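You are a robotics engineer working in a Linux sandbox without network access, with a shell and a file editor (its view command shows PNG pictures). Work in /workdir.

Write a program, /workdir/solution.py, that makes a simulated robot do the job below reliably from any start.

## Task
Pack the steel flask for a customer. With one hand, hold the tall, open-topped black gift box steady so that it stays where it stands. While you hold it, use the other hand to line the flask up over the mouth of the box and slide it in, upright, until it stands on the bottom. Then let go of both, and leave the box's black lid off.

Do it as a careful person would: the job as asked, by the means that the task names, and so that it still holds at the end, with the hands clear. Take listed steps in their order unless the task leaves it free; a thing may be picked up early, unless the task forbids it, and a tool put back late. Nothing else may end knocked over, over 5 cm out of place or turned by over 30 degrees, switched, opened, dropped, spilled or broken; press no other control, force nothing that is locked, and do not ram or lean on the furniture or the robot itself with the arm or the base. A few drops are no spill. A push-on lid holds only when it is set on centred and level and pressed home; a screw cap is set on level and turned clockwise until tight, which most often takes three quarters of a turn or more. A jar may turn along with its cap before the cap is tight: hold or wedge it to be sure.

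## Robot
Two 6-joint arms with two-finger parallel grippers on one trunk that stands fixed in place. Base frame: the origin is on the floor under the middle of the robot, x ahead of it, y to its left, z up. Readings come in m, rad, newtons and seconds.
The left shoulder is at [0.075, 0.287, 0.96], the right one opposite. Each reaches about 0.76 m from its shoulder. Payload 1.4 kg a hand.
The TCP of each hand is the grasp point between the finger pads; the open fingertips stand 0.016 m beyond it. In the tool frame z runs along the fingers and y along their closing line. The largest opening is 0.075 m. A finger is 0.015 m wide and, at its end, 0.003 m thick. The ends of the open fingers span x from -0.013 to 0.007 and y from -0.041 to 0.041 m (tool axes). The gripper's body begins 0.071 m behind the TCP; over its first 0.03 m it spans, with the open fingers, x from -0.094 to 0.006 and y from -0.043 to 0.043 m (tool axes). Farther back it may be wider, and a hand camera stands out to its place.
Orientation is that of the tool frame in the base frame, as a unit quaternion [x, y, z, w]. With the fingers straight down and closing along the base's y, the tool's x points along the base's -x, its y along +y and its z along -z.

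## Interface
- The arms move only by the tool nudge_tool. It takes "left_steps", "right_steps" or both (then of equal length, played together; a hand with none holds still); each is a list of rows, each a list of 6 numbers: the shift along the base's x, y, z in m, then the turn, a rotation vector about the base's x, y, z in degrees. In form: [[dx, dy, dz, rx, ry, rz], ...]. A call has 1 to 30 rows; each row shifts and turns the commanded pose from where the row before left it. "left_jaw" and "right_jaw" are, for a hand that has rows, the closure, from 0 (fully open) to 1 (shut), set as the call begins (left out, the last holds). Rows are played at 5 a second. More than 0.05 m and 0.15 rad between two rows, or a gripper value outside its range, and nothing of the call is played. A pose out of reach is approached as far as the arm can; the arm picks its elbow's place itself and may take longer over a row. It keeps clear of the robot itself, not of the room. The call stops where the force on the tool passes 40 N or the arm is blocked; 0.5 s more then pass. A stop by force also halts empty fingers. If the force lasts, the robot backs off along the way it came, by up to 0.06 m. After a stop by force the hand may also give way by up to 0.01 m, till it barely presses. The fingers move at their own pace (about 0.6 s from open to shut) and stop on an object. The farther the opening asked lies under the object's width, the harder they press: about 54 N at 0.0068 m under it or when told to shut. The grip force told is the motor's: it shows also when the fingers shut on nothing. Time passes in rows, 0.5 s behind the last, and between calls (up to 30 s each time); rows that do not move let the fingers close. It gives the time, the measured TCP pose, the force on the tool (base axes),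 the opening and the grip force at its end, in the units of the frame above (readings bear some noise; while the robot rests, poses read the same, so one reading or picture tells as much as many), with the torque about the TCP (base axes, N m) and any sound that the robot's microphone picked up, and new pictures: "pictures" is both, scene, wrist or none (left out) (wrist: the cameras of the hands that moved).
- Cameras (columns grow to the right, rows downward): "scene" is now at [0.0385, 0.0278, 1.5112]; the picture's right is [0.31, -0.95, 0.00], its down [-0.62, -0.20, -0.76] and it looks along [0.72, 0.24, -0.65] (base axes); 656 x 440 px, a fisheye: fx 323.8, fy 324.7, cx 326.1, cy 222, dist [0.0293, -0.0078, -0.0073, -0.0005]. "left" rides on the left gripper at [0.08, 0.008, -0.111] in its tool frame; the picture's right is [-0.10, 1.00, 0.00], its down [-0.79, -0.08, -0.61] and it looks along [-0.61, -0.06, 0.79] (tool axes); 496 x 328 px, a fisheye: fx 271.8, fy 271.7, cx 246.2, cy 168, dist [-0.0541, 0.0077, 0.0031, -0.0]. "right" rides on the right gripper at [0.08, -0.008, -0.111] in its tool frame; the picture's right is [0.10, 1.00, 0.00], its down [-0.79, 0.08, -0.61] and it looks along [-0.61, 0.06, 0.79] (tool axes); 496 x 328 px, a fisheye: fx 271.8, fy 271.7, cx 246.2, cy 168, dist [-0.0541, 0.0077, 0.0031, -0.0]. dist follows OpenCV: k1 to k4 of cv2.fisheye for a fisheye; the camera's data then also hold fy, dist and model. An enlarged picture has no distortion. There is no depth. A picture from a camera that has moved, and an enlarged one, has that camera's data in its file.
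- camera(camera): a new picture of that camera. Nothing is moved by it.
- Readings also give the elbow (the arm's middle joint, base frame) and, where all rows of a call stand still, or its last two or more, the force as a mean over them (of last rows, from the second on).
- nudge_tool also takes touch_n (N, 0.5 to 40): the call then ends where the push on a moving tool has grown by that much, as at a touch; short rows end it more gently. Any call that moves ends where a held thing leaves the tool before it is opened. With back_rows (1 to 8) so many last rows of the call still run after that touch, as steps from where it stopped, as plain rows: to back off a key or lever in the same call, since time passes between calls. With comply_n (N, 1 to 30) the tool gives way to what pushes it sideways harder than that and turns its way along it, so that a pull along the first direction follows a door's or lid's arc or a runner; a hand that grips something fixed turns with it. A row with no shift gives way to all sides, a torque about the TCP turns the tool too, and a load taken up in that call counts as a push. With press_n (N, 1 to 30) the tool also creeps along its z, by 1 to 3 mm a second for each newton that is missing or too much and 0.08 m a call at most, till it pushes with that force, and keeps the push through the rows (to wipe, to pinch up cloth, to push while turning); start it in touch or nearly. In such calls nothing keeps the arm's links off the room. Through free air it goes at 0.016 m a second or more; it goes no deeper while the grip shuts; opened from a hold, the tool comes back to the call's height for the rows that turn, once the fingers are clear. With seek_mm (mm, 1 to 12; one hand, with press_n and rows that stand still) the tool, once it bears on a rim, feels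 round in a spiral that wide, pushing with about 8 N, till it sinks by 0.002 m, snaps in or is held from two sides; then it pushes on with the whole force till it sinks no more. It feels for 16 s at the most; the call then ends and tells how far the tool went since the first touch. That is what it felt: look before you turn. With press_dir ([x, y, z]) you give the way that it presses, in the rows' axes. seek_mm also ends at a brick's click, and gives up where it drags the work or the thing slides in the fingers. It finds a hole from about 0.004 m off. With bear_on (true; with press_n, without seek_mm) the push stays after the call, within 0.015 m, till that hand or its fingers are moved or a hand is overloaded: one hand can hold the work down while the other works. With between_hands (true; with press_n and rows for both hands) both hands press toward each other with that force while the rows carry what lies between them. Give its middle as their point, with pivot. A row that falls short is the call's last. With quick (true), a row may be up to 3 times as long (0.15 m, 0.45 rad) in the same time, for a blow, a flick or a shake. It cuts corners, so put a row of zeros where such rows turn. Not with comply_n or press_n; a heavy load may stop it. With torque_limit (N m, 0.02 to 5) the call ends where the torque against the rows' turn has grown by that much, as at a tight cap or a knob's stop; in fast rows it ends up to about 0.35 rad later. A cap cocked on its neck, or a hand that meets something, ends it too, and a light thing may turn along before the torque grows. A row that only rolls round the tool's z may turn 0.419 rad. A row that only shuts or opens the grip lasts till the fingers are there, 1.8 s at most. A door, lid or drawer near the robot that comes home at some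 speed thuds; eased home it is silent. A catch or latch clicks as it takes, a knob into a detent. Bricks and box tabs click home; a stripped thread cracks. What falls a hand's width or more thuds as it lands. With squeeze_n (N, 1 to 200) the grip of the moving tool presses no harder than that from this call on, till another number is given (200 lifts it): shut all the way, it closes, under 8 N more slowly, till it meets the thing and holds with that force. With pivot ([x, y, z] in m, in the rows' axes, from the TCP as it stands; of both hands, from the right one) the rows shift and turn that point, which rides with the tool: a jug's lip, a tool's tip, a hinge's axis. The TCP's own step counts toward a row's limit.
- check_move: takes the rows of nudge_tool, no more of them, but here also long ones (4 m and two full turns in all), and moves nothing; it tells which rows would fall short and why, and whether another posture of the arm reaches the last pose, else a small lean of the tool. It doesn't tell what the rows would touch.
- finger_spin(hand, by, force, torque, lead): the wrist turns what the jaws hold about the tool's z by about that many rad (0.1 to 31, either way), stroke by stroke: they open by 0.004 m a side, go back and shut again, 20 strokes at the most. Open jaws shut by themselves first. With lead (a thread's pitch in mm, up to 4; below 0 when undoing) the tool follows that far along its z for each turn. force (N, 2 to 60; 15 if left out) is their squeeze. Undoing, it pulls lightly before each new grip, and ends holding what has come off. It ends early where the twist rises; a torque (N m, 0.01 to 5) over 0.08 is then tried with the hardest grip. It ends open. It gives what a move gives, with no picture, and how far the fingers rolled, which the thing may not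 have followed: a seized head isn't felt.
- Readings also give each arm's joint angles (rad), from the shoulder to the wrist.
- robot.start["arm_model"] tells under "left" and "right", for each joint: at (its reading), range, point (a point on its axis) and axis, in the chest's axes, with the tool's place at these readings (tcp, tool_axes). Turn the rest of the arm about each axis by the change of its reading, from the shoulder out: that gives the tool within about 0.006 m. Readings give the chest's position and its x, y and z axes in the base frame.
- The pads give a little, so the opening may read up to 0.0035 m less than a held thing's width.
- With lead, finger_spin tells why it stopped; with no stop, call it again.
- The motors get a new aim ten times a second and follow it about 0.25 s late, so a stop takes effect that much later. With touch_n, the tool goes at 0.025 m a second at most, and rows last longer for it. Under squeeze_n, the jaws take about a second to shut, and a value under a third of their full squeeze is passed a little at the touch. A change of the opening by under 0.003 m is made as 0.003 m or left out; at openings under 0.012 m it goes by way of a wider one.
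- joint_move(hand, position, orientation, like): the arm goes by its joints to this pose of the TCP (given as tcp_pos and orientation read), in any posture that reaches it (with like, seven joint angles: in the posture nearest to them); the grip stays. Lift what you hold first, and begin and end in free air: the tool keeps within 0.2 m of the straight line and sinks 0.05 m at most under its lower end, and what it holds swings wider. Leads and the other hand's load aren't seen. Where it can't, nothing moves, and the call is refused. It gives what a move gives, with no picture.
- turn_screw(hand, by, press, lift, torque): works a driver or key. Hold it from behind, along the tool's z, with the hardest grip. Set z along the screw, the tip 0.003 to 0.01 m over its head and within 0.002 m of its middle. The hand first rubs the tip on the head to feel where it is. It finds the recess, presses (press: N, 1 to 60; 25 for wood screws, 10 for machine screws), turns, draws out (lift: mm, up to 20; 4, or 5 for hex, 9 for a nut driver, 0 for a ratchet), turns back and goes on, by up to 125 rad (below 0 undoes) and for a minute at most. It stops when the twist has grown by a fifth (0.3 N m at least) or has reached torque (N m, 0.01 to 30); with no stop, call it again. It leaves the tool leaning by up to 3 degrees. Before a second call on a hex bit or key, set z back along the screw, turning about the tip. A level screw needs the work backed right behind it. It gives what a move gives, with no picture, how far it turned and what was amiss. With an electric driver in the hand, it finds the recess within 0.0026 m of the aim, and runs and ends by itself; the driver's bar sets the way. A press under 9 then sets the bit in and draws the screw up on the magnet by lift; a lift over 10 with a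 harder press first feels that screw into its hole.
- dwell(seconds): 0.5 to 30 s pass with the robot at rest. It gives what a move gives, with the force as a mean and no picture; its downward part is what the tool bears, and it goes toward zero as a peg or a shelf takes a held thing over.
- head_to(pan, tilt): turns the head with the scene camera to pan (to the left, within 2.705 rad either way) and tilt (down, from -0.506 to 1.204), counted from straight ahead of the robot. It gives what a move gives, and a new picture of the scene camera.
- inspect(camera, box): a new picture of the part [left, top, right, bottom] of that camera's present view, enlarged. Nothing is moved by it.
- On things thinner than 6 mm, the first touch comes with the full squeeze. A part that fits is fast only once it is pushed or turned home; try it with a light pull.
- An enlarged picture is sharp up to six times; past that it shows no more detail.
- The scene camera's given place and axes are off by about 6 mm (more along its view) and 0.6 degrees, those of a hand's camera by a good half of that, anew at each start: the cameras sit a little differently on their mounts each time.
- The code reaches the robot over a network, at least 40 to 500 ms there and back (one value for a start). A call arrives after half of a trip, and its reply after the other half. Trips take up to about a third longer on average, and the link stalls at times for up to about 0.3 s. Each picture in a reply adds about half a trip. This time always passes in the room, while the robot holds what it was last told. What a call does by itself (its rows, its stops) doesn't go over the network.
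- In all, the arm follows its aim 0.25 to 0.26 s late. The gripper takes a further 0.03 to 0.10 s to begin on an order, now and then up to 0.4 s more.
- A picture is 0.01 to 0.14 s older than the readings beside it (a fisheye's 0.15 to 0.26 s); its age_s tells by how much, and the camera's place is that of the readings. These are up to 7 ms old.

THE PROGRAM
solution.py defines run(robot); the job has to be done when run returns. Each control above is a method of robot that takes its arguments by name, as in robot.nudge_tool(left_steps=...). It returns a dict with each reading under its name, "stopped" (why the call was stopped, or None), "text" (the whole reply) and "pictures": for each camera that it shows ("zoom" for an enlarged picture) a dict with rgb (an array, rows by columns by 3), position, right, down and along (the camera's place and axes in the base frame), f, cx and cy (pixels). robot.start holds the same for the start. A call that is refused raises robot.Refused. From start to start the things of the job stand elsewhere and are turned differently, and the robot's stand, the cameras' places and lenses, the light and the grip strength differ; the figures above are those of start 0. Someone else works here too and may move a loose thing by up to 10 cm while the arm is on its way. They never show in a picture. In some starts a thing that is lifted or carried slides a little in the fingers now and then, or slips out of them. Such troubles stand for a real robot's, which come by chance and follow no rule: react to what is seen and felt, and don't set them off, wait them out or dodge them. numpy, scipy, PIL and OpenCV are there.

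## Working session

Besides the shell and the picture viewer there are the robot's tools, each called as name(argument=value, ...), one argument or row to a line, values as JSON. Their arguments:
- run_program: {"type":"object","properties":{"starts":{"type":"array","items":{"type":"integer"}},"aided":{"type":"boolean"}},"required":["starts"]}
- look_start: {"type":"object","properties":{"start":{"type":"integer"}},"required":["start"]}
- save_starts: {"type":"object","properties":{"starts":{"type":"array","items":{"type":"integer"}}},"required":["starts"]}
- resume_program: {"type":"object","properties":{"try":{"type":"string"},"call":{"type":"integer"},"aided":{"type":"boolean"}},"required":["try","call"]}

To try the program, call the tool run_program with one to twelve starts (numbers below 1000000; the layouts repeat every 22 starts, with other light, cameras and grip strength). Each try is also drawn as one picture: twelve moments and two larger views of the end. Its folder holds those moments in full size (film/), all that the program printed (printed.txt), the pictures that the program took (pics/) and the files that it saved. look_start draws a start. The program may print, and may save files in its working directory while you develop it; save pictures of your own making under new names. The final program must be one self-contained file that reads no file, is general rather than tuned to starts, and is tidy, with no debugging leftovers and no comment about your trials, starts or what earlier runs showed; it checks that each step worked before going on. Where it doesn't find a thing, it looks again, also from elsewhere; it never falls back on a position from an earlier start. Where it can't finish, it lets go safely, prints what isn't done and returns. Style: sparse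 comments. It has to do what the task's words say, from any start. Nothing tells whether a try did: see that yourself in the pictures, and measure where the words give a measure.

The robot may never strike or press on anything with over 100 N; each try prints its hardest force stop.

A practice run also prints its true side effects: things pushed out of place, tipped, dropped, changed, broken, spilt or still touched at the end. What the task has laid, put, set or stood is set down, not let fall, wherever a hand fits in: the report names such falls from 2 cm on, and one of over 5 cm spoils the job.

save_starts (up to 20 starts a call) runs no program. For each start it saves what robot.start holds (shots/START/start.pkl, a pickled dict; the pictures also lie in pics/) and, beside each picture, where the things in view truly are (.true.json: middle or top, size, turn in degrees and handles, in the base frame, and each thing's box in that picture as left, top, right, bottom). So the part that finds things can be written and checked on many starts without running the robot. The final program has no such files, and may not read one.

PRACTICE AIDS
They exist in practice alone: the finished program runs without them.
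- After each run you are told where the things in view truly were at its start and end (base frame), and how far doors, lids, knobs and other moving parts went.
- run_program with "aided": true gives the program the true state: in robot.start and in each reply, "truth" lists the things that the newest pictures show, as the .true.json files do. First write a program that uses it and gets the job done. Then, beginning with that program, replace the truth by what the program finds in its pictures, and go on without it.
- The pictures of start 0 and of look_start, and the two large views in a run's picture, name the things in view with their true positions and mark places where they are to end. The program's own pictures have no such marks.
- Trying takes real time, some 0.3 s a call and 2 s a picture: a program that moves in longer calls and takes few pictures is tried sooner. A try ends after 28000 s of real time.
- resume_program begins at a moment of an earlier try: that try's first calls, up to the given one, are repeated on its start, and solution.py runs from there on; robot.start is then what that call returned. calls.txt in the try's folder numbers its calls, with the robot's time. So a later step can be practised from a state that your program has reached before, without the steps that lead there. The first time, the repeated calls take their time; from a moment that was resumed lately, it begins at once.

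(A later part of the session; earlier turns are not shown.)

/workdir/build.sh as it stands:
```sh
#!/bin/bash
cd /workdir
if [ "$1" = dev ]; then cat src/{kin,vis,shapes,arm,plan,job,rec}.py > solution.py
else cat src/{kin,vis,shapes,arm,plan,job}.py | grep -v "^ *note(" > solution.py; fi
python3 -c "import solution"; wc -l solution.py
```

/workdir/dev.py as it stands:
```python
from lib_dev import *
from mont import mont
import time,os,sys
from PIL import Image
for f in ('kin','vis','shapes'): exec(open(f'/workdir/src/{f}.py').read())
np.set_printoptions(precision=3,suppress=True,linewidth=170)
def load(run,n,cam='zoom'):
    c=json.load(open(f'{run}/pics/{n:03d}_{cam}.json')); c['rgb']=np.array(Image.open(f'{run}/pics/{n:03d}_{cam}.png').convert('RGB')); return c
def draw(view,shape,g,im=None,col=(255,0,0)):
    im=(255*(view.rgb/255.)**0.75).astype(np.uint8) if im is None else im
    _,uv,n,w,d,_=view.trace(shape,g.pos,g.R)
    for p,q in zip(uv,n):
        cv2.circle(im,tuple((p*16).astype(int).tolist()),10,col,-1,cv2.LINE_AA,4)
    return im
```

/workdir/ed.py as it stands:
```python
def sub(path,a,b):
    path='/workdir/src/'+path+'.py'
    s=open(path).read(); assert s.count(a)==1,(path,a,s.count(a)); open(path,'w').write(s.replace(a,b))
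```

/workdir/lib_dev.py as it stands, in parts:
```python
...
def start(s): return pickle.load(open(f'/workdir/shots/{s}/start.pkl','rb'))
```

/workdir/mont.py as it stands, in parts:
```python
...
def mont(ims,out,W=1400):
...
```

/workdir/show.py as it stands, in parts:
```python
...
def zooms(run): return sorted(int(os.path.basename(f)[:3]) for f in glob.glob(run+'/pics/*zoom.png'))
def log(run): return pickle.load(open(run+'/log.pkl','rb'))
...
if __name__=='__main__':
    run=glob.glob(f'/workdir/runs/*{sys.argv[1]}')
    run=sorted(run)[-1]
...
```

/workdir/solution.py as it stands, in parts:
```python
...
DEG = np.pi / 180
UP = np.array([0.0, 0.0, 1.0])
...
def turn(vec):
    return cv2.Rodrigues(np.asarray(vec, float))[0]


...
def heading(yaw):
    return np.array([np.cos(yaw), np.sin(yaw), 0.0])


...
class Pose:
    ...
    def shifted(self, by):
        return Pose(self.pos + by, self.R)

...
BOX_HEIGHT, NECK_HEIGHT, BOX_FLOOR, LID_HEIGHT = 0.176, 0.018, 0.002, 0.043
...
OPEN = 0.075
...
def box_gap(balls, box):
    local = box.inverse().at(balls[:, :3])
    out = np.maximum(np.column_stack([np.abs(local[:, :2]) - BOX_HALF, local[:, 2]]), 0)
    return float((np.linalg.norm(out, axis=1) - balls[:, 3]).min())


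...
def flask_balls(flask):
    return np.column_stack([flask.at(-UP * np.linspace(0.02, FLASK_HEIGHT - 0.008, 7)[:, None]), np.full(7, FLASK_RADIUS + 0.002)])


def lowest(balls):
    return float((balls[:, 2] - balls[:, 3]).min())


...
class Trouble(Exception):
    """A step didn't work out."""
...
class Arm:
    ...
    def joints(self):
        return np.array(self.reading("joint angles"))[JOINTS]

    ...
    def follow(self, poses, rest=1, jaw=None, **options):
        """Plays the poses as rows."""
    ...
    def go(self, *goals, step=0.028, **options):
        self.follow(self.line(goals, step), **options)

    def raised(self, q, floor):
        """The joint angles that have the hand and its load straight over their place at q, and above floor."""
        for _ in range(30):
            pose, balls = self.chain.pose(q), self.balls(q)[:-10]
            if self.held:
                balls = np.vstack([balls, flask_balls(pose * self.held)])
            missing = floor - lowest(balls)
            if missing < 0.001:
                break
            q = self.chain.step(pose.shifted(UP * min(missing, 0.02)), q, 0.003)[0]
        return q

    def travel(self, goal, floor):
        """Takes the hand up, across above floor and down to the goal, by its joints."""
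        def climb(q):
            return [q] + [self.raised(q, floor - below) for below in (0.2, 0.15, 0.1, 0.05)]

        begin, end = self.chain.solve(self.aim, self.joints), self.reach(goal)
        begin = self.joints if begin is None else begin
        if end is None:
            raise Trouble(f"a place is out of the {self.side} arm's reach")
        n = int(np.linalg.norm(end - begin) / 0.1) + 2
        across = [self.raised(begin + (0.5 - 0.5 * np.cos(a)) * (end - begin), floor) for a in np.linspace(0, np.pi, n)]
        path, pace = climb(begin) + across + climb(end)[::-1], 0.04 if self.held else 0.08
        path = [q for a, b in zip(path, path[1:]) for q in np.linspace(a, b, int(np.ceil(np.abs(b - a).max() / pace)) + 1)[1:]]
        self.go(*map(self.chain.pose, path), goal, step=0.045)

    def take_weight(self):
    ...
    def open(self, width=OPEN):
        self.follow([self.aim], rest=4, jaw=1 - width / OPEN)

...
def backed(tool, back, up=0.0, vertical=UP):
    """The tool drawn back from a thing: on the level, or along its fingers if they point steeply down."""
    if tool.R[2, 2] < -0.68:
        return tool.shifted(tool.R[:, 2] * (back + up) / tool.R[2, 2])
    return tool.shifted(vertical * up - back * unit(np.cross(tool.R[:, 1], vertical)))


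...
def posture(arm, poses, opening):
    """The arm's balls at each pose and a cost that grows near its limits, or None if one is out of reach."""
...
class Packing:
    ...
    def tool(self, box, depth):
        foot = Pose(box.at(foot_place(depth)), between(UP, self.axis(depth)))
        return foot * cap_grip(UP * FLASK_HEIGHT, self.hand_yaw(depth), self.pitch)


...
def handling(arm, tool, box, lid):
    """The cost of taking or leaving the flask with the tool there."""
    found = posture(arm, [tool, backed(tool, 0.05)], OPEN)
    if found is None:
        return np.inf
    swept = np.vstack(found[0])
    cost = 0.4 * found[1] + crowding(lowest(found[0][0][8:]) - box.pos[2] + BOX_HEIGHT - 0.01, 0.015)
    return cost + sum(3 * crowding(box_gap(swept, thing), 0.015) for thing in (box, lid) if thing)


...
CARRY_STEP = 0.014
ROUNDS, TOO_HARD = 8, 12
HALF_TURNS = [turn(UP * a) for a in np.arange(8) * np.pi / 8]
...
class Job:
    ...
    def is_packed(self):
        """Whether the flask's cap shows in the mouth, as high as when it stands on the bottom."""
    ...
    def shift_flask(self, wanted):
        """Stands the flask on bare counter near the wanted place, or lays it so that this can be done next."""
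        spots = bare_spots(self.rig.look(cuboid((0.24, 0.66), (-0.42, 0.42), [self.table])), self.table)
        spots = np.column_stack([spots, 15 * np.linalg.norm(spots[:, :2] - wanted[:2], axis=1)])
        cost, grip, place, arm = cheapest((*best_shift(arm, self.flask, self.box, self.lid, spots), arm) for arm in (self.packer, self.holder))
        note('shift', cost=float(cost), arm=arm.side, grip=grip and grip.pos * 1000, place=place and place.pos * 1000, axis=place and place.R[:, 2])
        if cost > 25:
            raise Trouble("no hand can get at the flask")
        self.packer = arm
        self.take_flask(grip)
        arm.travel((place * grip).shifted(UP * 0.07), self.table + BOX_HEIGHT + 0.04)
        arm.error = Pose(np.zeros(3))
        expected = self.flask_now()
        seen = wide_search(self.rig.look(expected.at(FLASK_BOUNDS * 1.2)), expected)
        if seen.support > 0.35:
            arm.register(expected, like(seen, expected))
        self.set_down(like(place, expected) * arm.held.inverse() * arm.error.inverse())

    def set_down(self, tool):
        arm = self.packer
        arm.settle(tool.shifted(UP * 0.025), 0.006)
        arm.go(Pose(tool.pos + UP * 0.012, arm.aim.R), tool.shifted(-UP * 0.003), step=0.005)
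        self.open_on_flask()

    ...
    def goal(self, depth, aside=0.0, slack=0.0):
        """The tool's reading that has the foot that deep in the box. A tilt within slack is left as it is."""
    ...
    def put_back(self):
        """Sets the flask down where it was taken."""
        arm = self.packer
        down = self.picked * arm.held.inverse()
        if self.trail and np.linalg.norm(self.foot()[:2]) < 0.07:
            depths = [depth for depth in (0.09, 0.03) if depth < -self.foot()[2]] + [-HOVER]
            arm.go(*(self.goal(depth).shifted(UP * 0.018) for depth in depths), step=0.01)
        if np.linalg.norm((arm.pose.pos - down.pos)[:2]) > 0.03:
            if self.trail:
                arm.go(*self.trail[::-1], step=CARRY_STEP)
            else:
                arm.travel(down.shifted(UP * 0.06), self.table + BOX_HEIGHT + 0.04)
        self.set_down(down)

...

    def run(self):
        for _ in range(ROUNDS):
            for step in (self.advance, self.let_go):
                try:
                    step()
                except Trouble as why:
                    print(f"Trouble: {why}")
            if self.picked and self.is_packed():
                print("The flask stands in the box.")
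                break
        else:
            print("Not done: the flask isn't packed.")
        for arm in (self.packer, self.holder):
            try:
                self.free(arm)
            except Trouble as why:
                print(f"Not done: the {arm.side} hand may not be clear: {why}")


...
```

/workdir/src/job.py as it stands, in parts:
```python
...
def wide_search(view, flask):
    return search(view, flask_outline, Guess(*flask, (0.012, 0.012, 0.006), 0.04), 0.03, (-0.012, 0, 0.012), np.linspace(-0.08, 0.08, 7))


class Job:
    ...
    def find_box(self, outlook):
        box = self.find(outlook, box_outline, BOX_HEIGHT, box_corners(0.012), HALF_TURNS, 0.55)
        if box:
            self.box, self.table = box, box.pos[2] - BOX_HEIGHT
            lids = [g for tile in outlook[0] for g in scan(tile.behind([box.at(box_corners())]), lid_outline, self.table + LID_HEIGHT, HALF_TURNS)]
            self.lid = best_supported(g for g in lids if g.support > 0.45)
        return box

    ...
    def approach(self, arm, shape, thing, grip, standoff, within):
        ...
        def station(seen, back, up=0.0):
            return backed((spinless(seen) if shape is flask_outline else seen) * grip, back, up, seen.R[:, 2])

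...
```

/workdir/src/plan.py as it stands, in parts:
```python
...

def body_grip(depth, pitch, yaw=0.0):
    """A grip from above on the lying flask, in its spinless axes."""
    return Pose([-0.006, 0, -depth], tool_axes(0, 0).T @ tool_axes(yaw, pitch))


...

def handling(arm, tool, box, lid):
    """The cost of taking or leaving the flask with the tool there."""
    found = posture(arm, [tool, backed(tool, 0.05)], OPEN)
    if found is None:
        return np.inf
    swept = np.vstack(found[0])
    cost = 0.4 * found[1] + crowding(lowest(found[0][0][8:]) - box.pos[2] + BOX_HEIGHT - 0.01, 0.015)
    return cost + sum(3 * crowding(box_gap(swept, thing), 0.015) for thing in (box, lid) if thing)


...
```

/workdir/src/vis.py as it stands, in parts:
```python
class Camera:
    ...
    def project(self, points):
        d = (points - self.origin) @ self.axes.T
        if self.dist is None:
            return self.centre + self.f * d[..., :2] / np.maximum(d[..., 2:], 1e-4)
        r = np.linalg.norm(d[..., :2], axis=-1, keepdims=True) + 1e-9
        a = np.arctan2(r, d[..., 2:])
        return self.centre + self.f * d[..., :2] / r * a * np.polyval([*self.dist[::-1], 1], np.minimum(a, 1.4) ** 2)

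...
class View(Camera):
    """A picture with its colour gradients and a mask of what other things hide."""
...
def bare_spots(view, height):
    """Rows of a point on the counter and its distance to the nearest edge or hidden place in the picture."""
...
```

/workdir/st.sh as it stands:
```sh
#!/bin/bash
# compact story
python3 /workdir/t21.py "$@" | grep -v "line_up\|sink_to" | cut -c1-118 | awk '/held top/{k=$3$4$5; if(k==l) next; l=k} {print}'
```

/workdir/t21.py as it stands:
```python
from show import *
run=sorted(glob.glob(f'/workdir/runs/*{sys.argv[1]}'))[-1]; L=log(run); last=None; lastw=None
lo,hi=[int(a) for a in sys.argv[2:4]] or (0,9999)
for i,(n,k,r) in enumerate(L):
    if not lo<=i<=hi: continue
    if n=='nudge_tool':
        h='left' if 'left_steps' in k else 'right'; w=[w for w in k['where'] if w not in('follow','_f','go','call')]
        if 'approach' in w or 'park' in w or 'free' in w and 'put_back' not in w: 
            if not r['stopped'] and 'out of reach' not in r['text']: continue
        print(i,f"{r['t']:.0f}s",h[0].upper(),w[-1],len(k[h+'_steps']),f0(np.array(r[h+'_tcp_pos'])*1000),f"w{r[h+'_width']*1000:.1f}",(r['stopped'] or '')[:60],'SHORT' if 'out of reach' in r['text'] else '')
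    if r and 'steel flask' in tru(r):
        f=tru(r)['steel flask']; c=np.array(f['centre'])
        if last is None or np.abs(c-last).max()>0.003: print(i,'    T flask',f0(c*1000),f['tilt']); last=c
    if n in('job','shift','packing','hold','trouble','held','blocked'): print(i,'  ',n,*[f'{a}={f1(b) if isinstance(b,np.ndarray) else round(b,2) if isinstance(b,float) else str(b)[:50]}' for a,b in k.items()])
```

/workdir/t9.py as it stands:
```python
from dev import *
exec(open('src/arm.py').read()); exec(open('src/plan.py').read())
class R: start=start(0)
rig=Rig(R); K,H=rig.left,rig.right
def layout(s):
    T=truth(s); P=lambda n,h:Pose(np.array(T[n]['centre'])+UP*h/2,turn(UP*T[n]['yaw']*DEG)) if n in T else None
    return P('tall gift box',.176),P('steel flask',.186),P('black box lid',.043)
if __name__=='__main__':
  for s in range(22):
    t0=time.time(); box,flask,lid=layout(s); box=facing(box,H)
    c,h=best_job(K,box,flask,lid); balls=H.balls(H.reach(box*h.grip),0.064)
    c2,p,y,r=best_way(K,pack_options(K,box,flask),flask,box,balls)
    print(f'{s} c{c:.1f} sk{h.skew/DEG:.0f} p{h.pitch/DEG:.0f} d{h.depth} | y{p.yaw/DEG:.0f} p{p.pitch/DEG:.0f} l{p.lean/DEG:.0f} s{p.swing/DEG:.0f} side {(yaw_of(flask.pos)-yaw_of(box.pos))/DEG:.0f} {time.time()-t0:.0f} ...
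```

```bash
cd /workdir && python3 - <<'E'
from ed import *
sub('arm','''    def raised(self, q, floor):
        """The joint angles that have the hand and its load straight over their place at q, and above floor."""
        for _ in range(30):
            pose, balls = self.chain.pose(q), self.balls(q)[:-10]
            if self.held:
                balls = np.vstack([balls, flask_balls(pose * self.held)])
            missing = floor - lowest(balls)
            if missing < 0.001:
                break
            q = self.chain.step(pose.shifted(UP * min(missing, 0.02)), q, 0.003)[0]
        return q

    def travel(self, goal, floor):
        """Takes the hand up, across above floor and down to the goal, by its joints."""
''','''    def hand_and_load(self, q):
        hand = self.balls(q)[:-10]
        return np.vstack([hand, flask_balls(self.chain.pose(q) * self.error * self.held)]) if self.held else hand

    def raised(self, q, floor):
        """The joint angles that have the hand and its load straight over their place at q, and above floor."""
        for _ in range(30):
            missing = floor - lowest(self.hand_and_load(q))
            if missing < 0.001:
                break
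            q = self.chain.step(self.chain.pose(q).shifted(UP * min(missing, 0.02)), q, 0.003)[0]
        return q

    def path(self, goal, floor):
        """Joint angles that take the hand up, across above floor and down to the goal."""
''')
sub('arm','''        path = [q for a, b in zip(path, path[1:]) for q in np.linspace(a, b, int(np.ceil(np.abs(b - a).max() / pace)) + 1)[1:]]
        self.go(*map(self.chain.pose, path), goal, step=0.045)
''','''        return [q for a, b in zip(path, path[1:]) for q in np.linspace(a, b, int(np.ceil(np.abs(b - a).max() / pace)) + 1)[1:]]

    def travel(self, goal, floor):
        self.go(*map(self.chain.pose, self.path(goal, floor)), goal, step=0.045)
''')
sub('job','''        arm.travel((place * grip).shifted(UP * 0.07), self.table + BOX_HEIGHT + 0.04)
''','''        self.bring((place * grip).shifted(UP * 0.07))
''')
sub('job','''    def set_down(self, tool):
''','''    def bring(self, tool):
        """Carries the flask low over the counter where the way is clear, else over the box."""
        arm, low = self.packer, self.table + 0.065
        clear = all(box_gap(arm.hand_and_load(q), thing) > 0.03 for q in arm.path(tool, low) for thing in (self.box, self.lid) if thing)
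        arm.travel(tool, low if clear else self.table + BOX_HEIGHT + 0.045)

    def set_down(self, tool):
''')
sub('job','arm.travel(down.shifted(UP * 0.06), self.table + BOX_HEIGHT + 0.04)','self.bring(down.shifted(UP * 0.06))')
sub('plan','found = posture(arm, [tool, backed(tool, 0.05)], OPEN)\n    if found is None:\n        return np.inf','found = posture(arm, [tool, backed(tool, 0.085), tool.shifted(UP * 0.07)], OPEN)\n    if found is None:\n        return np.inf')
sub('job','ROUNDS, TOO_HARD = 8, 12','ROUNDS, IDLE_ROUNDS, TOO_HARD = 14, 4, 12')
sub('job','''        for _ in range(ROUNDS):
            for step in (self.advance, self.let_go):
                try:
                    step()
                except Trouble as why:
                    print(f"Trouble: {why}")
            if self.picked and self.is_packed():
                print("The flask stands in the box.")
                break
        else:
            print("Not done: the flask isn't packed.")
        for arm''','''        print("The flask stands in the box." if self.work() else "Not done: the flask isn't packed.")
        for arm''')
sub('job','''    def run(self):
''','''    def work(self):
        """Goes round after round till the flask is packed, or several in a row haven't got hold of it."""
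        idle = 0
        for _ in range(ROUNDS):
            picked = self.picked
            for step in (self.advance, self.let_go):
                try:
                    step()
                except Trouble as why:
                    print(f"Trouble: {why}")
            if self.picked and self.is_packed():
                return True
            idle = idle + 1 if self.picked is picked else 0
            if idle == IDLE_ROUNDS:
                break
        return False

    def run(self):
''')
E
cat > src/h_drop.py <<'E'

_carry = Job.carry
def _drop(self):
    if getattr(self, 'dropped', False): return _carry(self)
    self.dropped = True
    rng = np.random.default_rng(int(abs(self.rig.robot.start['pictures']['scene']['f']) * 1e3))
    arm = self.packer; a = rng.uniform(0, 2 * np.pi)
    arm.go(Pose(arm.aim.pos + UP * 0.01, turn(heading(a) * 21 * DEG) @ arm.aim.R), step=0.01)
    arm.open(); arm.follow([arm.aim], rest=10)
    raise Trouble('harness drop')
Job.carry = _drop
E
./build.sh dev && cat src/h_drop.py >> solution.py
```

```text
1483 solution.py
```

run_program(
  starts=[221,224,227,235,238,239,241],
  aided=true,
)

```text
start 221: the program ran to its end; ended at 358 s after 178 calls; force stops 0; side effects: none; picture: runs/017_start221/film.png
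truly, at the start (base frame, m): tall gift box middle [0.566, 0.037, 0.881], turned 52.0 degrees; steel flask middle [0.523, 0.228, 0.886], turned -114.0 degrees; black box lid middle [0.592, -0.159, 0.814], turned -84.0 degrees; souvenir stamp middle [0.667, 0.185, 0.832], turned -74.0 degrees; writing board middle [0.664, 0.306, 0.794], turned -88.0 degrees; pen box middle [0.471, 0.588, 0.81], turned -84.0 degrees; glass pen middle [0.471, 0.588, 0.822], turned -84.0 degrees; pen box lid middle [0.471, 0.588, 0.803], turned -84.0 degrees
truly, at the end (base frame, m): tall gift box middle [0.564, 0.037, 0.881], turned 50.0 degrees; steel flask middle [0.573, 0.042, 0.888], turned 77.0 degrees; glass pen middle [0.471, 0.588, 0.822], turned -84.0 degrees; pen box middle [0.471, 0.588, 0.81], turned -84.0 degrees; pen box lid middle [0.471, 0.588, 0.803], turned -84.0 degrees; ink bottle cap middle [0.655, 0.631, 0.939], turned -74.0 degrees; glass pen middle [0.47, 0.633, 0.822], turned -84.0 degrees; pen box middle [0.468, 0.633, 0.81], turned -84.0 degrees; pen box lid middle [0.468, 0.633, 0.803], turned -84.0 degrees; nib guard middle [0.543, 0.641, 0.824], turned -84.0 degrees; ink bottle middle [0.655, 0.631, 0.909], turned -74.0 degrees; ink bottle cap middle [0.639, 0.691, 0.939], turned -56.0 degrees; price card middle [0.64, 0.724, 0.994], turned -87.0 degrees; glass pen middle [0.464, 0.678, 0.822], turned -84.0 degrees; pen box middle [0.466, 0.678, 0.81], turned -84.0 degrees; price card middle [0.58, 0.711, 0.877], turned -84.0 degrees
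truly, parts that move: ink pad lid turns from 0 (shut) to 120 (open) degrees: -0 at the start, -0 to -0 on the way, -0 at the end; parcel scale tare button slides from 0 (shut) to 2 (open) mm: -0 at the start, -0 to -0 on the way, -0 at the end; printer power switch slides from 0 (shut) to 10 (open) mm: 0 at the start, 0 to 0 on the way, 0 at the end; bath start key slides from 0 (shut) to 3 (open) mm: -0 at the start, -0 to -0 on the way, -0 at the end; print key slides from 0 (shut) to 3 (open) mm: -0 at the start, -0 to -0 on the way, -0 at the end; bath timer dial turns from 0 (shut) to 180 (open) degrees: 0 at the start, 0 to 0 on the way, 0 at the end; second stock unit drawer slides from 0 (shut) to 515 (open) mm: 0 at the start, 0 to 0 on the way, 0 at the end; bath lid turns from 0 (shut) to 105 (open) degrees: -0 at the start, -0 to -0 on the way, -0 at the end
Trouble: harness drop
The flask stands in the box.

start 224: the program ran to its end; ended at 289 s after 163 calls; force stops 0; side effects: none; picture: runs/017_start224/film.png
truly, at the start (base frame, m): tall gift box middle [0.586, 0.007, 0.898], turned -139.0 degrees; steel flask middle [0.388, 0.106, 0.903], turned 136.0 degrees; black box lid middle [0.596, -0.174, 0.831], turned -85.0 degrees; souvenir stamp middle [0.676, 0.17, 0.849], turned -75.0 degrees; ink pad lid middle [0.688, 0.06, 0.825], turned to -0.0 degrees (shut 0.0, open 120.0); ink pad middle [0.691, 0.06, 0.816], turned -85.0 degrees
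truly, at the end (base frame, m): tall gift box middle [0.585, 0.007, 0.898], turned -141.0 degrees; steel flask middle [0.595, 0.013, 0.905], turned -32.0 degrees; glass pen middle [0.488, 0.576, 0.839], turned -85.0 degrees; pen box middle [0.488, 0.576, 0.827], turned -85.0 degrees; pen box lid middle [0.488, 0.576, 0.82], turned -85.0 degrees; ink bottle cap middle [0.672, 0.616, 0.956], turned -75.0 degrees; glass pen middle [0.488, 0.621, 0.839], turned -85.0 degrees; pen box middle [0.486, 0.621, 0.827], turned -85.0 degrees; pen box lid middle [0.486, 0.621, 0.82], turned -85.0 degrees; nib guard middle [0.56, 0.627, 0.841], turned -85.0 degrees; price card middle [0.659, 0.709, 1.011], turned -88.0 degrees; ink bottle cap middle [0.658, 0.676, 0.956], turned -57.0 degrees; glass pen middle [0.483, 0.666, 0.839], turned -85.0 degrees; ink bottle middle [0.672, 0.616, 0.926], turned -75.0 degrees; card holder middle [0.661, 0.709, 1.002], turned -88.0 degrees; pen box middle [0.485, 0.666, 0.827], turned -85.0 degrees
truly, parts that move: ink pad lid turns from 0 (shut) to 120 (open) degrees: -0 at the start, -0 to -0 on the way, -0 at the end; parcel scale tare button slides from 0 (shut) to 2 (open) mm: -0 at the start, -0 to -0 on the way, -0 at the end; printer power switch slides from 0 (shut) to 10 (open) mm: 0 at the start, 0 to 0 on the way, 0 at the end; bath start key slides from 0 (shut) to 3 (open) mm: -0 at the start, -0 to -0 on the way, -0 at the end; print key slides from 0 (shut) to 3 (open) mm: -0 at the start, -0 to -0 on the way, -0 at the end; bath timer dial turns from 0 (shut) to 180 (open) degrees: 0 at the start, 0 to 0 on the way, 0 at the end; second stock unit drawer slides from 0 (shut) to 515 (open) mm: 0 at the start, 0 to 0 on the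 way, 0 at the end; bath lid turns from 0 (shut) to 105 (open) degrees: -0 at the start, -0 to -0 on the way, -0 at the end
Trouble: harness drop
The flask stands in the box.

start 227: the program ran to its end; ended at 198 s after 99 calls; force stops 0; side effects: none; picture: runs/017_start227/film.png
truly, at the start (base frame, m): tall gift box middle [0.501, -0.045, 0.893], turned -178.0 degrees; steel flask middle [0.574, 0.059, 0.898], turned 142.0 degrees; black box lid middle [0.493, -0.286, 0.826], turned -97.0 degrees; souvenir stamp middle [0.643, 0.033, 0.844], turned -87.0 degrees; writing board middle [0.668, 0.151, 0.806], turned -101.0 degrees; pen box middle [0.543, 0.469, 0.822], turned -97.0 degrees; ink pad lid middle [0.632, -0.077, 0.82], turned to -0.0 degrees (shut 0.0, open 120.0); glass pen middle [0.543, 0.469, 0.834], turned -97.0 degrees; pen box lid middle [0.543, 0.469, 0.815], turned -97.0 degrees; ink pad middle [0.635, -0.077, 0.811], turned -97.0 degrees
truly, at the end (base frame, m): tall gift box middle [0.501, -0.045, 0.893], turned -178.0 degrees; steel flask middle [0.577, 0.072, 0.829], turned -171.0 degrees; glass pen middle [0.543, 0.469, 0.834], turned -97.0 degrees; pen box middle [0.543, 0.469, 0.822], turned -97.0 degrees; glass pen middle [0.552, 0.514, 0.834], turned -97.0 degrees; pen box lid middle [0.543, 0.469, 0.815], turned -97.0 degrees; pen box middle [0.55, 0.514, 0.822], turned -97.0 degrees; pen box lid middle [0.55, 0.514, 0.815], turned -97.0 degrees; glass pen middle [0.557, 0.558, 0.834], turned -97.0 degrees; pen box middle [0.559, 0.558, 0.822], turned -97.0 degrees; ink bottle cap middle [0.732, 0.47, 0.951], turned -87.0 degrees; black box lid middle [0.493, -0.286, 0.826], turned -97.0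 degrees; nib guard middle [0.625, 0.505, 0.836], turned -97.0 degrees; pen box lid middle [0.559, 0.558, 0.815], turned -97.0 degrees; price card middle [0.739, 0.564, 1.006], turned -100.0 degrees; ink bottle cap middle [0.73, 0.532, 0.951], turned -69.0 degrees
truly, parts that move: ink pad lid turns from 0 (shut) to 120 (open) degrees: -0 at the start, -0 to -0 on the way, -0 at the end; parcel scale tare button slides from 0 (shut) to 2 (open) mm: -0 at the start, -0 to -0 on the way, -0 at the end; bath timer dial turns from 0 (shut) to 180 (open) degrees: 0 at the start, 0 to 0 on the way, 0 at the end; printer power switch slides from 0 (shut) to 10 (open) mm: 0 at the start, 0 to 0 on the way, 0 at the end; bath lid turns from 0 (shut) to 105 (open) degrees: -0 at the start, -0 to -0 on the way, -0 at the end; bath start key slides from 0 (shut) to 3 (open) mm: -0 at the start, -0 to -0 on the way, -0 at the end
Trouble: harness drop
Trouble: no hand can get at the flask
Trouble: no hand can get at the flask
Trouble: no hand can get at the flask
Trouble: no hand can get at the flask
Not done: the flask isn't packed.

start 235: the program ran to its end; ended at 354 s after 169 calls; force stops 0; side effects: none; picture: runs/017_start235/film.png
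truly, at the start (base frame, m): tall gift box middle [0.336, -0.153, 0.895], turned -7.0 degrees; steel flask middle [0.43, 0.125, 0.9], turned 1.0 degrees; black box lid middle [0.488, -0.284, 0.829], turned -97.0 degrees; ink pad lid middle [0.626, -0.073, 0.823], turned to -0.0 degrees (shut 0.0, open 120.0); ink pad middle [0.629, -0.074, 0.813], turned -97.0 degrees; souvenir stamp middle [0.637, 0.036, 0.846], turned -87.0 degrees; parcel scale middle [0.638, -0.417, 0.816], turned -97.0 degrees; coin middle [0.703, -0.168, 0.808], turned -97.0 degrees; coin middle [0.711, -0.199, 0.808], turned -97.0 degrees
truly, at the end (base frame, m): tall gift box middle [0.336, -0.152, 0.895], turned -8.0 degrees; steel flask middle [0.343, -0.155, 0.902], turned 141.0 degrees; black box lid middle [0.488, -0.284, 0.829], turned -97.0 degrees; glass pen middle [0.535, 0.472, 0.837], turned -97.0 degrees; pen box middle [0.535, 0.472, 0.825], turned -97.0 degrees; glass pen middle [0.544, 0.517, 0.837], turned -97.0 degrees; pen box lid middle [0.535, 0.472, 0.818], turned -97.0 degrees; pen box middle [0.542, 0.517, 0.825], turned -97.0 degrees; glass pen middle [0.549, 0.561, 0.837], turned -97.0 degrees; parcel scale middle [0.638, -0.417, 0.816], turned -97.0 degrees; ink bottle cap middle [0.724, 0.474, 0.954], turned -87.0 degrees; price card middle [0.73, 0.568, 1.009], turned -100.0 degrees; pen box middle [0.551, 0.561, 0.825], turned -97.0 degrees; nib guard middle [0.617, 0.508, 0.839], turned -97.0 degrees; ink bottle cap middle [0.722, 0.535, 0.954], turned -69.0 degrees; glass pen middle [0.549, 0.609, 0.837], turned -97.0 degrees
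truly, parts that move: ink pad lid turns from 0 (shut) to 120 (open) degrees: -0 at the start, -0 to -0 on the way, -0 at the end; parcel scale tare button slides from 0 (shut) to 2 (open) mm: -0 at the start, -0 to -0 on the way, -0 at the end; bath timer dial turns from 0 (shut) to 180 (open) degrees: 0 at the start, 0 to 0 on the way, 0 at the end; bath start key slides from 0 (shut) to 3 (open) mm: -0 at the start, -0 to -0 on the way, -0 at the end; second stock unit drawer slides from 0 (shut) to 515 (open) mm: 0 at the start, 0 to 0 on the way, 0 at the end
Trouble: harness drop
The flask stands in the box.

start 238: the program ran to its end; ended at 422 s after 168 calls; force stops 0; side effects: none; picture: runs/017_start238/film.png
truly, at the start (base frame, m): tall gift box middle [0.349, -0.128, 0.883], turned 12.0 degrees; steel flask middle [0.493, 0.134, 0.888], turned -141.0 degrees; tall gift box inside top [0.349, -0.128, 0.797], turned 12.0 degrees; black box lid middle [0.54, -0.247, 0.816], turned -85.0 degrees; souvenir stamp middle [0.619, 0.097, 0.834], turned -75.0 degrees; ink pad lid middle [0.631, -0.013, 0.81], turned to -0.0 degrees (shut 0.0, open 120.0); ink pad middle [0.634, -0.012, 0.801], turned -85.0 degrees; writing board middle [0.618, 0.217, 0.796], turned -89.0 degrees
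truly, at the end (base frame, m): tall gift box middle [0.348, -0.128, 0.883], turned 12.0 degrees; steel flask middle [0.358, 0.07, 0.819], turned 137.0 degrees; ink bottle cap middle [0.613, 0.543, 0.941], turned -75.0 degrees; price card middle [0.6, 0.636, 0.996], turned -88.0 degrees; card holder middle [0.601, 0.636, 0.987], turned -88.0 degrees; ink bottle cap middle [0.599, 0.603, 0.941], turned -57.0 degrees; glass pen middle [0.429, 0.502, 0.824], turned -85.0 degrees; ink bottle middle [0.613, 0.543, 0.911], turned -75.0 degrees; pen box middle [0.429, 0.502, 0.812], turned -85.0 degrees; glass pen middle [0.428, 0.547, 0.824], turned -85.0 degrees; pen box lid middle [0.429, 0.502, 0.805], turned -85.0 degrees; acrylic riser middle [0.631, 0.615, 0.923], turned -85.0 degrees; pen box middle [0.426, 0.547, 0.812], turned -85.0 degrees; price card middle [0.539, 0.623, 0.879], turned -85.0 degrees; ink bottle middle [0.599, 0.603, 0.911], turned -57.0 degrees; glass pen middle [0.423, 0.592, 0.824], turned -85.0 degrees
truly, parts that move: ink pad lid turns from 0 (shut) to 120 (open) degrees: -0 at the start, -0 to -0 on the way, -0 at the end; bath timer dial turns from 0 (shut) to 180 (open) degrees: 0 at the start, 0 to 0 on the way, 0 at the end; bath start key slides from 0 (shut) to 3 (open) mm: -0 at the start, -0 to -0 on the way, -0 at the end; bath lid turns from 0 (shut) to 105 (open) degrees: -0 at the start, -0 to -0 on the way, -0 at the end; second stock unit drawer slides from 0 (shut) to 515 (open) mm: 0 at the start, 0 to 0 on the way, 0 at the end; parcel scale tare button slides from 0 (shut) to 2 (open) mm: -0 at the start, -0 to -0 on the way, -0 at the end
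Trouble: harness drop
Trouble: a thing isn't where it was
Trouble: a thing isn't where it was
Trouble: a thing isn't where it was
Trouble: a thing isn't where it was
Not done: the flask isn't packed.

start 239: the program ran to its end; ended at 385 s after 198 calls; force stops 0; side effects: none; picture: runs/017_start239/film.png
truly, at the start (base frame, m): tall gift box middle [0.369, -0.088, 0.879], turned -11.0 degrees; steel flask middle [0.535, 0.119, 0.884], turned 99.0 degrees; black box lid middle [0.526, -0.275, 0.812], turned -94.0 degrees; ink pad lid middle [0.655, -0.059, 0.806], turned to -0.0 degrees (shut 0.0, open 120.0); ink pad middle [0.658, -0.059, 0.797], turned -94.0 degrees; souvenir stamp middle [0.66, 0.051, 0.83], turned -84.0 degrees
truly, at the end (base frame, m): tall gift box middle [0.369, -0.088, 0.879], turned -10.0 degrees; steel flask middle [0.375, -0.087, 0.886], turned -58.0 degrees; glass pen middle [0.539, 0.482, 0.82], turned -94.0 degrees; pen box middle [0.539, 0.482, 0.808], turned -94.0 degrees; glass pen middle [0.546, 0.526, 0.82], turned -94.0 degrees; pen box lid middle [0.539, 0.482, 0.801], turned -94.0 degrees; pen box middle [0.544, 0.527, 0.808], turned -94.0 degrees; pen box lid middle [0.544, 0.527, 0.801], turned -94.0 degrees; ink bottle cap middle [0.727, 0.492, 0.937], turned -84.0 degrees; glass pen middle [0.548, 0.571, 0.82], turned -94.0 degrees; price card middle [0.729, 0.586, 0.992], turned -97.0 degrees; pen box middle [0.55, 0.571, 0.808], turned -94.0 degrees; nib guard middle [0.619, 0.521, 0.822], turned -94.0 degrees; ink bottle cap middle [0.723, 0.553, 0.937], turned -66.0 degrees; black box lid middle [0.526, -0.275, 0.812], turned -94.0 degrees; pen box lid middle [0.55,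 0.571, 0.801], turned -94.0 degrees
truly, parts that move: ink pad lid turns from 0 (shut) to 120 (open) degrees: -0 at the start, -0 to -0 on the way, -0 at the end; parcel scale tare button slides from 0 (shut) to 2 (open) mm: -0 at the start, -0 to -0 on the way, -0 at the end; bath timer dial turns from 0 (shut) to 180 (open) degrees: 0 at the start, 0 to 0 on the way, 0 at the end; bath start key slides from 0 (shut) to 3 (open) mm: -0 at the start, -0 to -0 on the way, -0 at the end; bath lid turns from 0 (shut) to 105 (open) degrees: -0 at the start, -0 to -0 on the way, -0 at the end; second stock unit drawer slides from 0 (shut) to 515 (open) mm: 0 at the start, 0 to 0 on the way, 0 at the end; printer power switch slides from 0 (shut) to 10 (open) mm: 0 at the start, 0 to 0 on the way, 0 at the end; print key slides from 0 (shut) to 3 (open) mm: -0 at the start, -0 to -0 on the way, -0 at the end
Trouble: harness drop
Trouble: stopped in row 7 (left hand): the held thing left the tool; the commanded pose is now the measured one
The flask stands in the box.

start 241: the program ran to its end; ended at 281 s after 173 calls; force stops 0; side effects: none; picture: runs/017_start241/film.png
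truly, at the start (base frame, m): tall gift box middle [0.55, 0.072, 0.88], turned -137.0 degrees; steel flask middle [0.453, 0.305, 0.885], turned 109.0 degrees; black box lid middle [0.574, -0.179, 0.813], turned -85.0 degrees; pen box middle [0.462, 0.57, 0.809], turned -85.0 degrees; glass pen middle [0.462, 0.57, 0.821], turned -85.0 degrees; pen box lid middle [0.462, 0.57, 0.802], turned -85.0 degrees; writing board middle [0.651, 0.286, 0.793], turned -89.0 degrees; souvenir stamp middle [0.652, 0.165, 0.831], turned -75.0 degrees; pen box middle [0.459, 0.615, 0.809], turned -85.0 degrees; glass pen middle [0.461, 0.615, 0.821], turned -85.0 degrees; pen box lid middle [0.459, 0.615, 0.802], turned -85.0 degrees; writing board middle [0.643, 0.43, 0.793], turned -82.0 degrees
truly, at the end (base frame, m): tall gift box middle [0.552, 0.072, 0.88], turned -139.0 degrees; steel flask middle [0.559, 0.075, 0.887], turned -48.0 degrees; glass pen middle [0.462, 0.57, 0.821], turned -85.0 degrees; ink bottle cap middle [0.646, 0.611, 0.938], turned -75.0 degrees; pen box middle [0.462, 0.57, 0.809], turned -85.0 degrees; pen box lid middle [0.462, 0.57, 0.802], turned -85.0 degrees; glass pen middle [0.461, 0.615, 0.821], turned -85.0 degrees; price card middle [0.632, 0.704, 0.993], turned -88.0 degrees; ink bottle cap middle [0.631, 0.671, 0.938], turned -57.0 degrees; pen box middle [0.459, 0.615, 0.809], turned -85.0 degrees; card holder middle [0.634, 0.705, 0.984], turned -88.0 degrees; ink bottle middle [0.646, 0.611, 0.908], turned -75.0 degrees; pen box lid middle [0.459, 0.615, 0.802], turned -85.0 degrees; glass pen middle [0.456, 0.66, 0.821], turned -85.0 degrees; price card middle [0.572, 0.691, 0.876], turned -85.0 degrees; pen box middle [0.458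, 0.66, 0.809], turned -85.0 degrees
truly, parts that move: ink pad lid turns from 0 (shut) to 120 (open) degrees: -0 at the start, -0 to -0 on the way, -0 at the end; bath start key slides from 0 (shut) to 3 (open) mm: -0 at the start, -0 to -0 on the way, -0 at the end; bath timer dial turns from 0 (shut) to 180 (open) degrees: 0 at the start, 0 to 0 on the way, 0 at the end; printer power switch slides from 0 (shut) to 10 (open) mm: 0 at the start, 0 to 0 on the way, 0 at the end; second stock unit drawer slides from 0 (shut) to 515 (open) mm: 0 at the start, 0 to 0 on the way, 0 at the end; print key slides from 0 (shut) to 3 (open) mm: -0 at the start, -0 to -0 on the way, -0 at the end; bath lid turns from 0 (shut) to 105 (open) degrees: -0 at the start, -0 to -0 on the way, -0 at the end
Trouble: harness drop
The flask stands in the box.
```

```bash
cd /workdir; ./st.sh 017_start238 | head -30; python3 show.py 017_start238 smn 105 135 | cut -c1-140; ./st.sh 017_start227 | tail -5
```

```text
0     T flask [493 134 888] 0
16    job cost=1.69 arm=left
17    hold skew=0.0 pitch=24.0 depth=0.03
40 52s R grip 9 [313 -126 952] w63.3  
46    packing cost=1.46 bearing=-56.7 yaw=-45.0 pitch=15.0 lean=0.0 swing=0.0
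73 75s L grip 9 [501 130 963] w45.4  
77 78s L take_weight 7 [498 130 986] w45.4  
77     T flask [489 134 910] 0
81    held top=[-12.3 -0.2 -5.9] axis=[-1.2 -15.1] same=0.61 new=0.61
82 80s L _drop 6 [501 127 1005] w45.4  
82     T flask [505 102 935] 22
84 82s L open 5 [501 127 1010] w75.0  
84     T flask [456 179 820] 91
86 86s L _drop 11 [501 127 1010] w75.0  
88    trouble what=Trouble text=('harness drop',)
116    job cost=inf arm=left
118    shift cost=8.01 arm=left grip=[-6.0 0.0 -65.0] place=[431.3 128.1 832.1] axis=[0.7 0.7 0.0]
144 159s L grip 9 [441 206 822] w48.1  
148 162s L take_weight 7 [436 208 851] w48.1  
148     T flask [450 180 849] 91
152    held top=[63.1 -0.2 13.4] axis=[-0.1 4.6] same=0.49 new=0.49
153 169s L travel 30 [387 81 900] w47.9  
153     T flask [368 57 896] 87
157 171s L settle 3 [383 88 877] w47.9  
157     T flask [362 63 874] 89
159 174s L set_down 10 [384 87 849] w47.9  
159     T flask [363 63 846] 87
161 176s L open 5 [384 87 849] w54.8  
161     T flask [358 70 819] 91
187    job cost=inf arm=left
107    scene box d [-0.5 -0.1 1.1] [-0.3 0.1 -0.1] s0.88
109    scene flask d [-2.5 2.6 -4.9] [-0.5 -0.1 0.0] s0.26
111    scene flask d [1.9 0.6 3.5] [-0.1 0.0 0.0] s0.22
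113    scene flask d [-1.5 2.5 0.8] [0.0 0.2 -0.0] s0.21
115    scene flask d [4.1 1.9 -2.2] [-0.4 -0.2 -0.3] s0.68
116    job cost=inf arm=left
118    shift cost=8.014 arm=left grip=[-6.0 0.0 -65.0] place=[431.3 128.1 832.1] axis=[0.7 0.7 0.0]
121 144s L travel [440 195 927] lag [1 -0 6] F [1 -1 2] w75.0  
123    left flask d [2.4 1.5 -9.4] [2.1 1.1 -0.4] s0.46
125 146s L settle [442 196 893] lag [2 1 5] F [0 0 1] w75.0  
127    left flask d [1.5 1.3 -7.2] [-2.3 -1.2 -0.3] s0.46
129 149s L settle [440 198 855] lag [1 -1 1] F [3 -1 1] w75.0  
131 150s L settle [438 201 853] lag [-0 -0 -5] F [5 -2 0] w75.0  
133 151s L settle [439 200 857] lag [-1 -1 -5] F [10 -4 -1] w75.0  
135 152s L settle [440 201 859] lag [-1 -0 -5] F [4 -3 -1] w75.0  
174    shift cost=inf arm=left grip=[-6.0 0.0 -135.0] place=[464.0 -164.0 994.6] axis=[0.0 0.0 1.0]
175    trouble what=Trouble text=('no hand can get at the flask',)
193    job cost=inf arm=right
195    shift cost=inf arm=left grip=[-6.0 0.0 -135.0] place=[464.0 -164.0 994.6] axis=[0.0 0.0 1.0]
196    trouble what=Trouble text=('no hand can get at the flask',)
```

```bash
cd /workdir && python3 show.py 017_start238 smn 150 205 | cut -c1-140; python3 show.py 017_start238 p 420 115 123 127 156 186 194
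```

```text
151    left flask d [0.1 -0.0 0.8] [0.3 0.2 -0.0] s0.49
152    held top=[63.1 -0.2 13.4] axis=[-0.1 4.6] same=0.495 new=0.49
154 169s L travel [387 81 900] lag [0 1 -8] F [4 -3 -3] w47.9  
156    scene flask d [4.4 -5.5 -6.4] [2.5 -2.3 -0.0] s0.55
158 171s L settle [383 88 877] lag [-1 2 -6] F [3 -3 -2] w47.9  
160 174s L set_down [384 87 849] lag [-0 0 2] F [-1 2 -0] w47.9  
162 176s L open [384 87 849] lag [-1 0 1] F [-2 3 -0] w54.8  
164 178s L open [384 87 849] lag [0 -0 1] F [0 -1 -0] w74.8  
166 180s L free [385 87 892] lag [0 1 -6] F [0 0 -2] w74.8  
169 192s L travel [397 435 1159] lag [3 -0 -1] F [2 0 2] w74.8  
171    scene box d [0.0 0.0 -0.0] [-0.0 -0.0 0.0] s0.88
172    scene cap_top d [10.5 0.1 0.5] [-0.0 -0.0 0.0] s0.19
173    packed at=[10.3 -2.0 12.5] box=0.88 cap=0.189
178    scene box d [-0.5 -0.1 1.0] [-0.3 0.1 -0.1] s0.88
180    scene flask d [1.9 2.3 -2.1] [-0.3 0.1 -0.0] s0.25
182    scene flask d [2.3 0.6 3.2] [-0.1 0.0 0.0] s0.22
184    scene flask d [3.3 -1.1 4.0] [-0.1 -0.0 -0.0] s0.19
186    scene flask d [-1.4 0.1 3.6] [-0.1 0.1 0.0] s0.58
187    job cost=inf arm=left
189    shift cost=3.232 arm=left grip=[-6.0 0.0 -65.0] place=[496.0 -4.0 992.1] axis=[0.0 0.0 1.0]
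192 231s L travel [388 106 924] lag [1 2 6] F [-0 0 1] w74.8  
194    left flask d [7.1 5.1 -29.3] [0.1 -0.1 -0.3] s0.42
196 234s L settle [393 105 873] lag [3 0 6] F [1 1 1] w74.8  
198    left flask d [5.3 1.7 3.6] [3.2 -3.2 -1.3] s0.48
200 236s L settle [387 101 840] lag [3 1 4] F [1 1 1] w74.8  
202    left flask d [4.8 3.7 0.7] [-0.1 0.0 0.6] s0.38
203    trouble what=Trouble text=("a thing isn't where it was",)
205 239s L free [392 108 883] lag [-2 -1 -7] F [-0 -1 -2] w74.8  
```

View /workdir/pics/m.png

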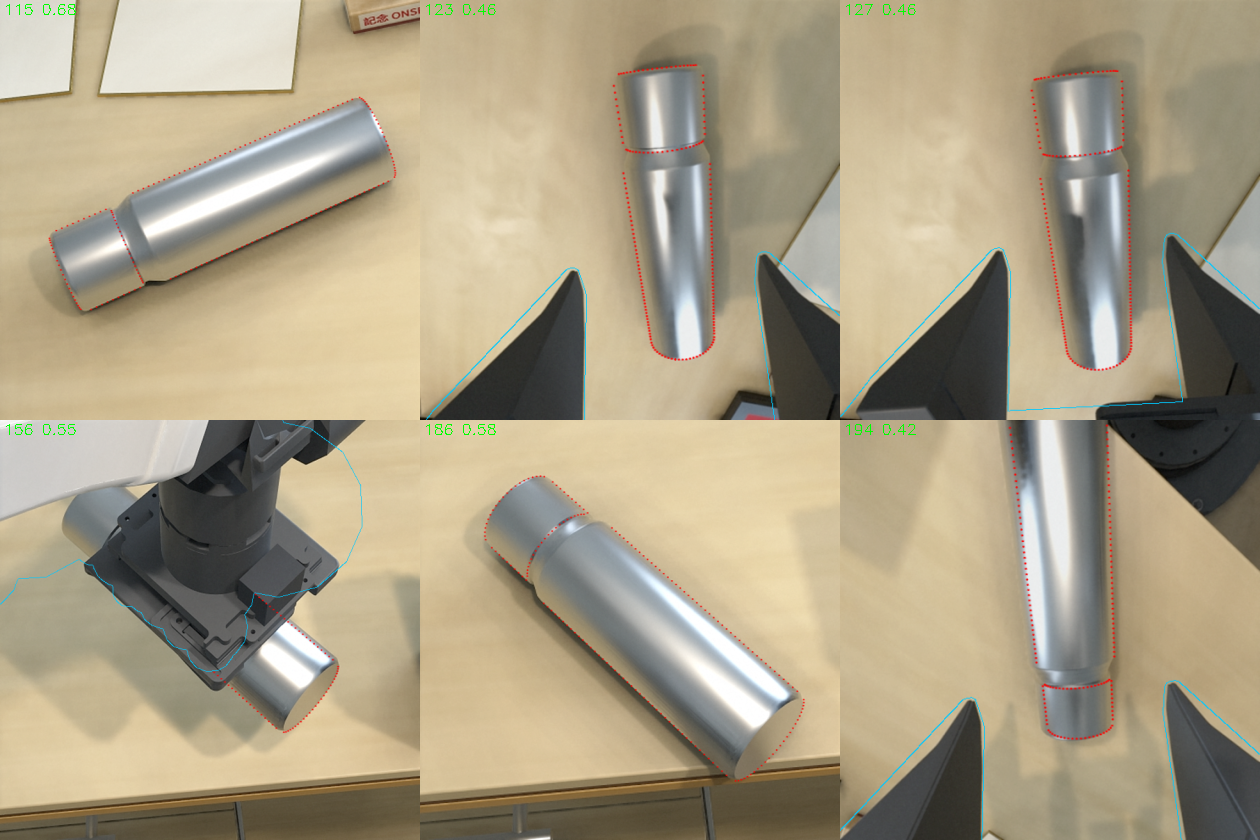

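```bash
cd /workdir && cat > t26.py <<'E'
from show import *
from t9 import rig,K,H
import t9
G=vars(t9)
run=sorted(glob.glob(f'/workdir/runs/*{sys.argv[1]}'))[-1]; L=log(run)
i=[j for j,l in enumerate(L) if l[0]=='shift'][int(sys.argv[2])]
S=[l[1] for l in L[:i] if l[0]=='search']
flask=G['Pose'](*[s for s in S if s['shape']=='flask_outline'][-1]['out'][:2]); box=G['Pose'](*[s for s in S if s['shape']=='box_outline'][-1]['out'][:2])
idx=[l for l in L[:i] if l[0]=='inspect'][-1][2]['pictures']['zoom']['index'][0]
v=View(load(run,zooms(run)[idx])); table=box.pos[2]-.176
spots=bare_spots(v,table); print(flask.pos,flask.R[:,2],box.pos,np.sort(spots[:,3])[::-1][:12])
im=v.rgb.copy()
for s in spots:
    if s[3]>0.03: cv2.putText(im,str(round(s[3]*100)),tuple(v.project(s[:3]).astype(int).tolist()),0,0.35,(255,0,0),1)
draw(v,flask_outline,flask,im); mont([im],'/workdir/pics/m.png')
f=G['spinless'](flask)
for arm in (K,H):
  for d in (0.065,0.1,0.135):
    print(arm.side,d,[[round(G['handling'](arm,f*G['body_grip'](d,p*DEG,y),box,None),1) for p in (105,95,80,65,50)] for y in (0,np.pi)])
E
python3 t26.py 017_start227 0 | sed 's/np.float64//g'
```

```text
[ 0.595 -0.062  0.835] [ 0.157 -0.988  0.001] [ 0.499 -0.051  0.985] [0.104 0.103 0.09  0.09  0.088 0.087 0.086 0.083 0.083 0.082 0.081 0.08 ]
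left 0.065 [[inf, inf, inf, inf, inf], [inf, inf, inf, inf, inf]]
left 0.1 [[inf, inf, inf, inf, inf], [inf, inf, inf, inf, inf]]
left 0.135 [[inf, inf, inf, inf, (0.5)], [inf, inf, inf, inf, inf]]
right 0.065 [[inf, inf, inf, inf, inf], [inf, inf, inf, inf, inf]]
right 0.1 [[inf, inf, inf, inf, inf], [inf, inf, inf, inf, inf]]
right 0.135 [[inf, inf, inf, inf, inf], [inf, inf, inf, inf, inf]]
```

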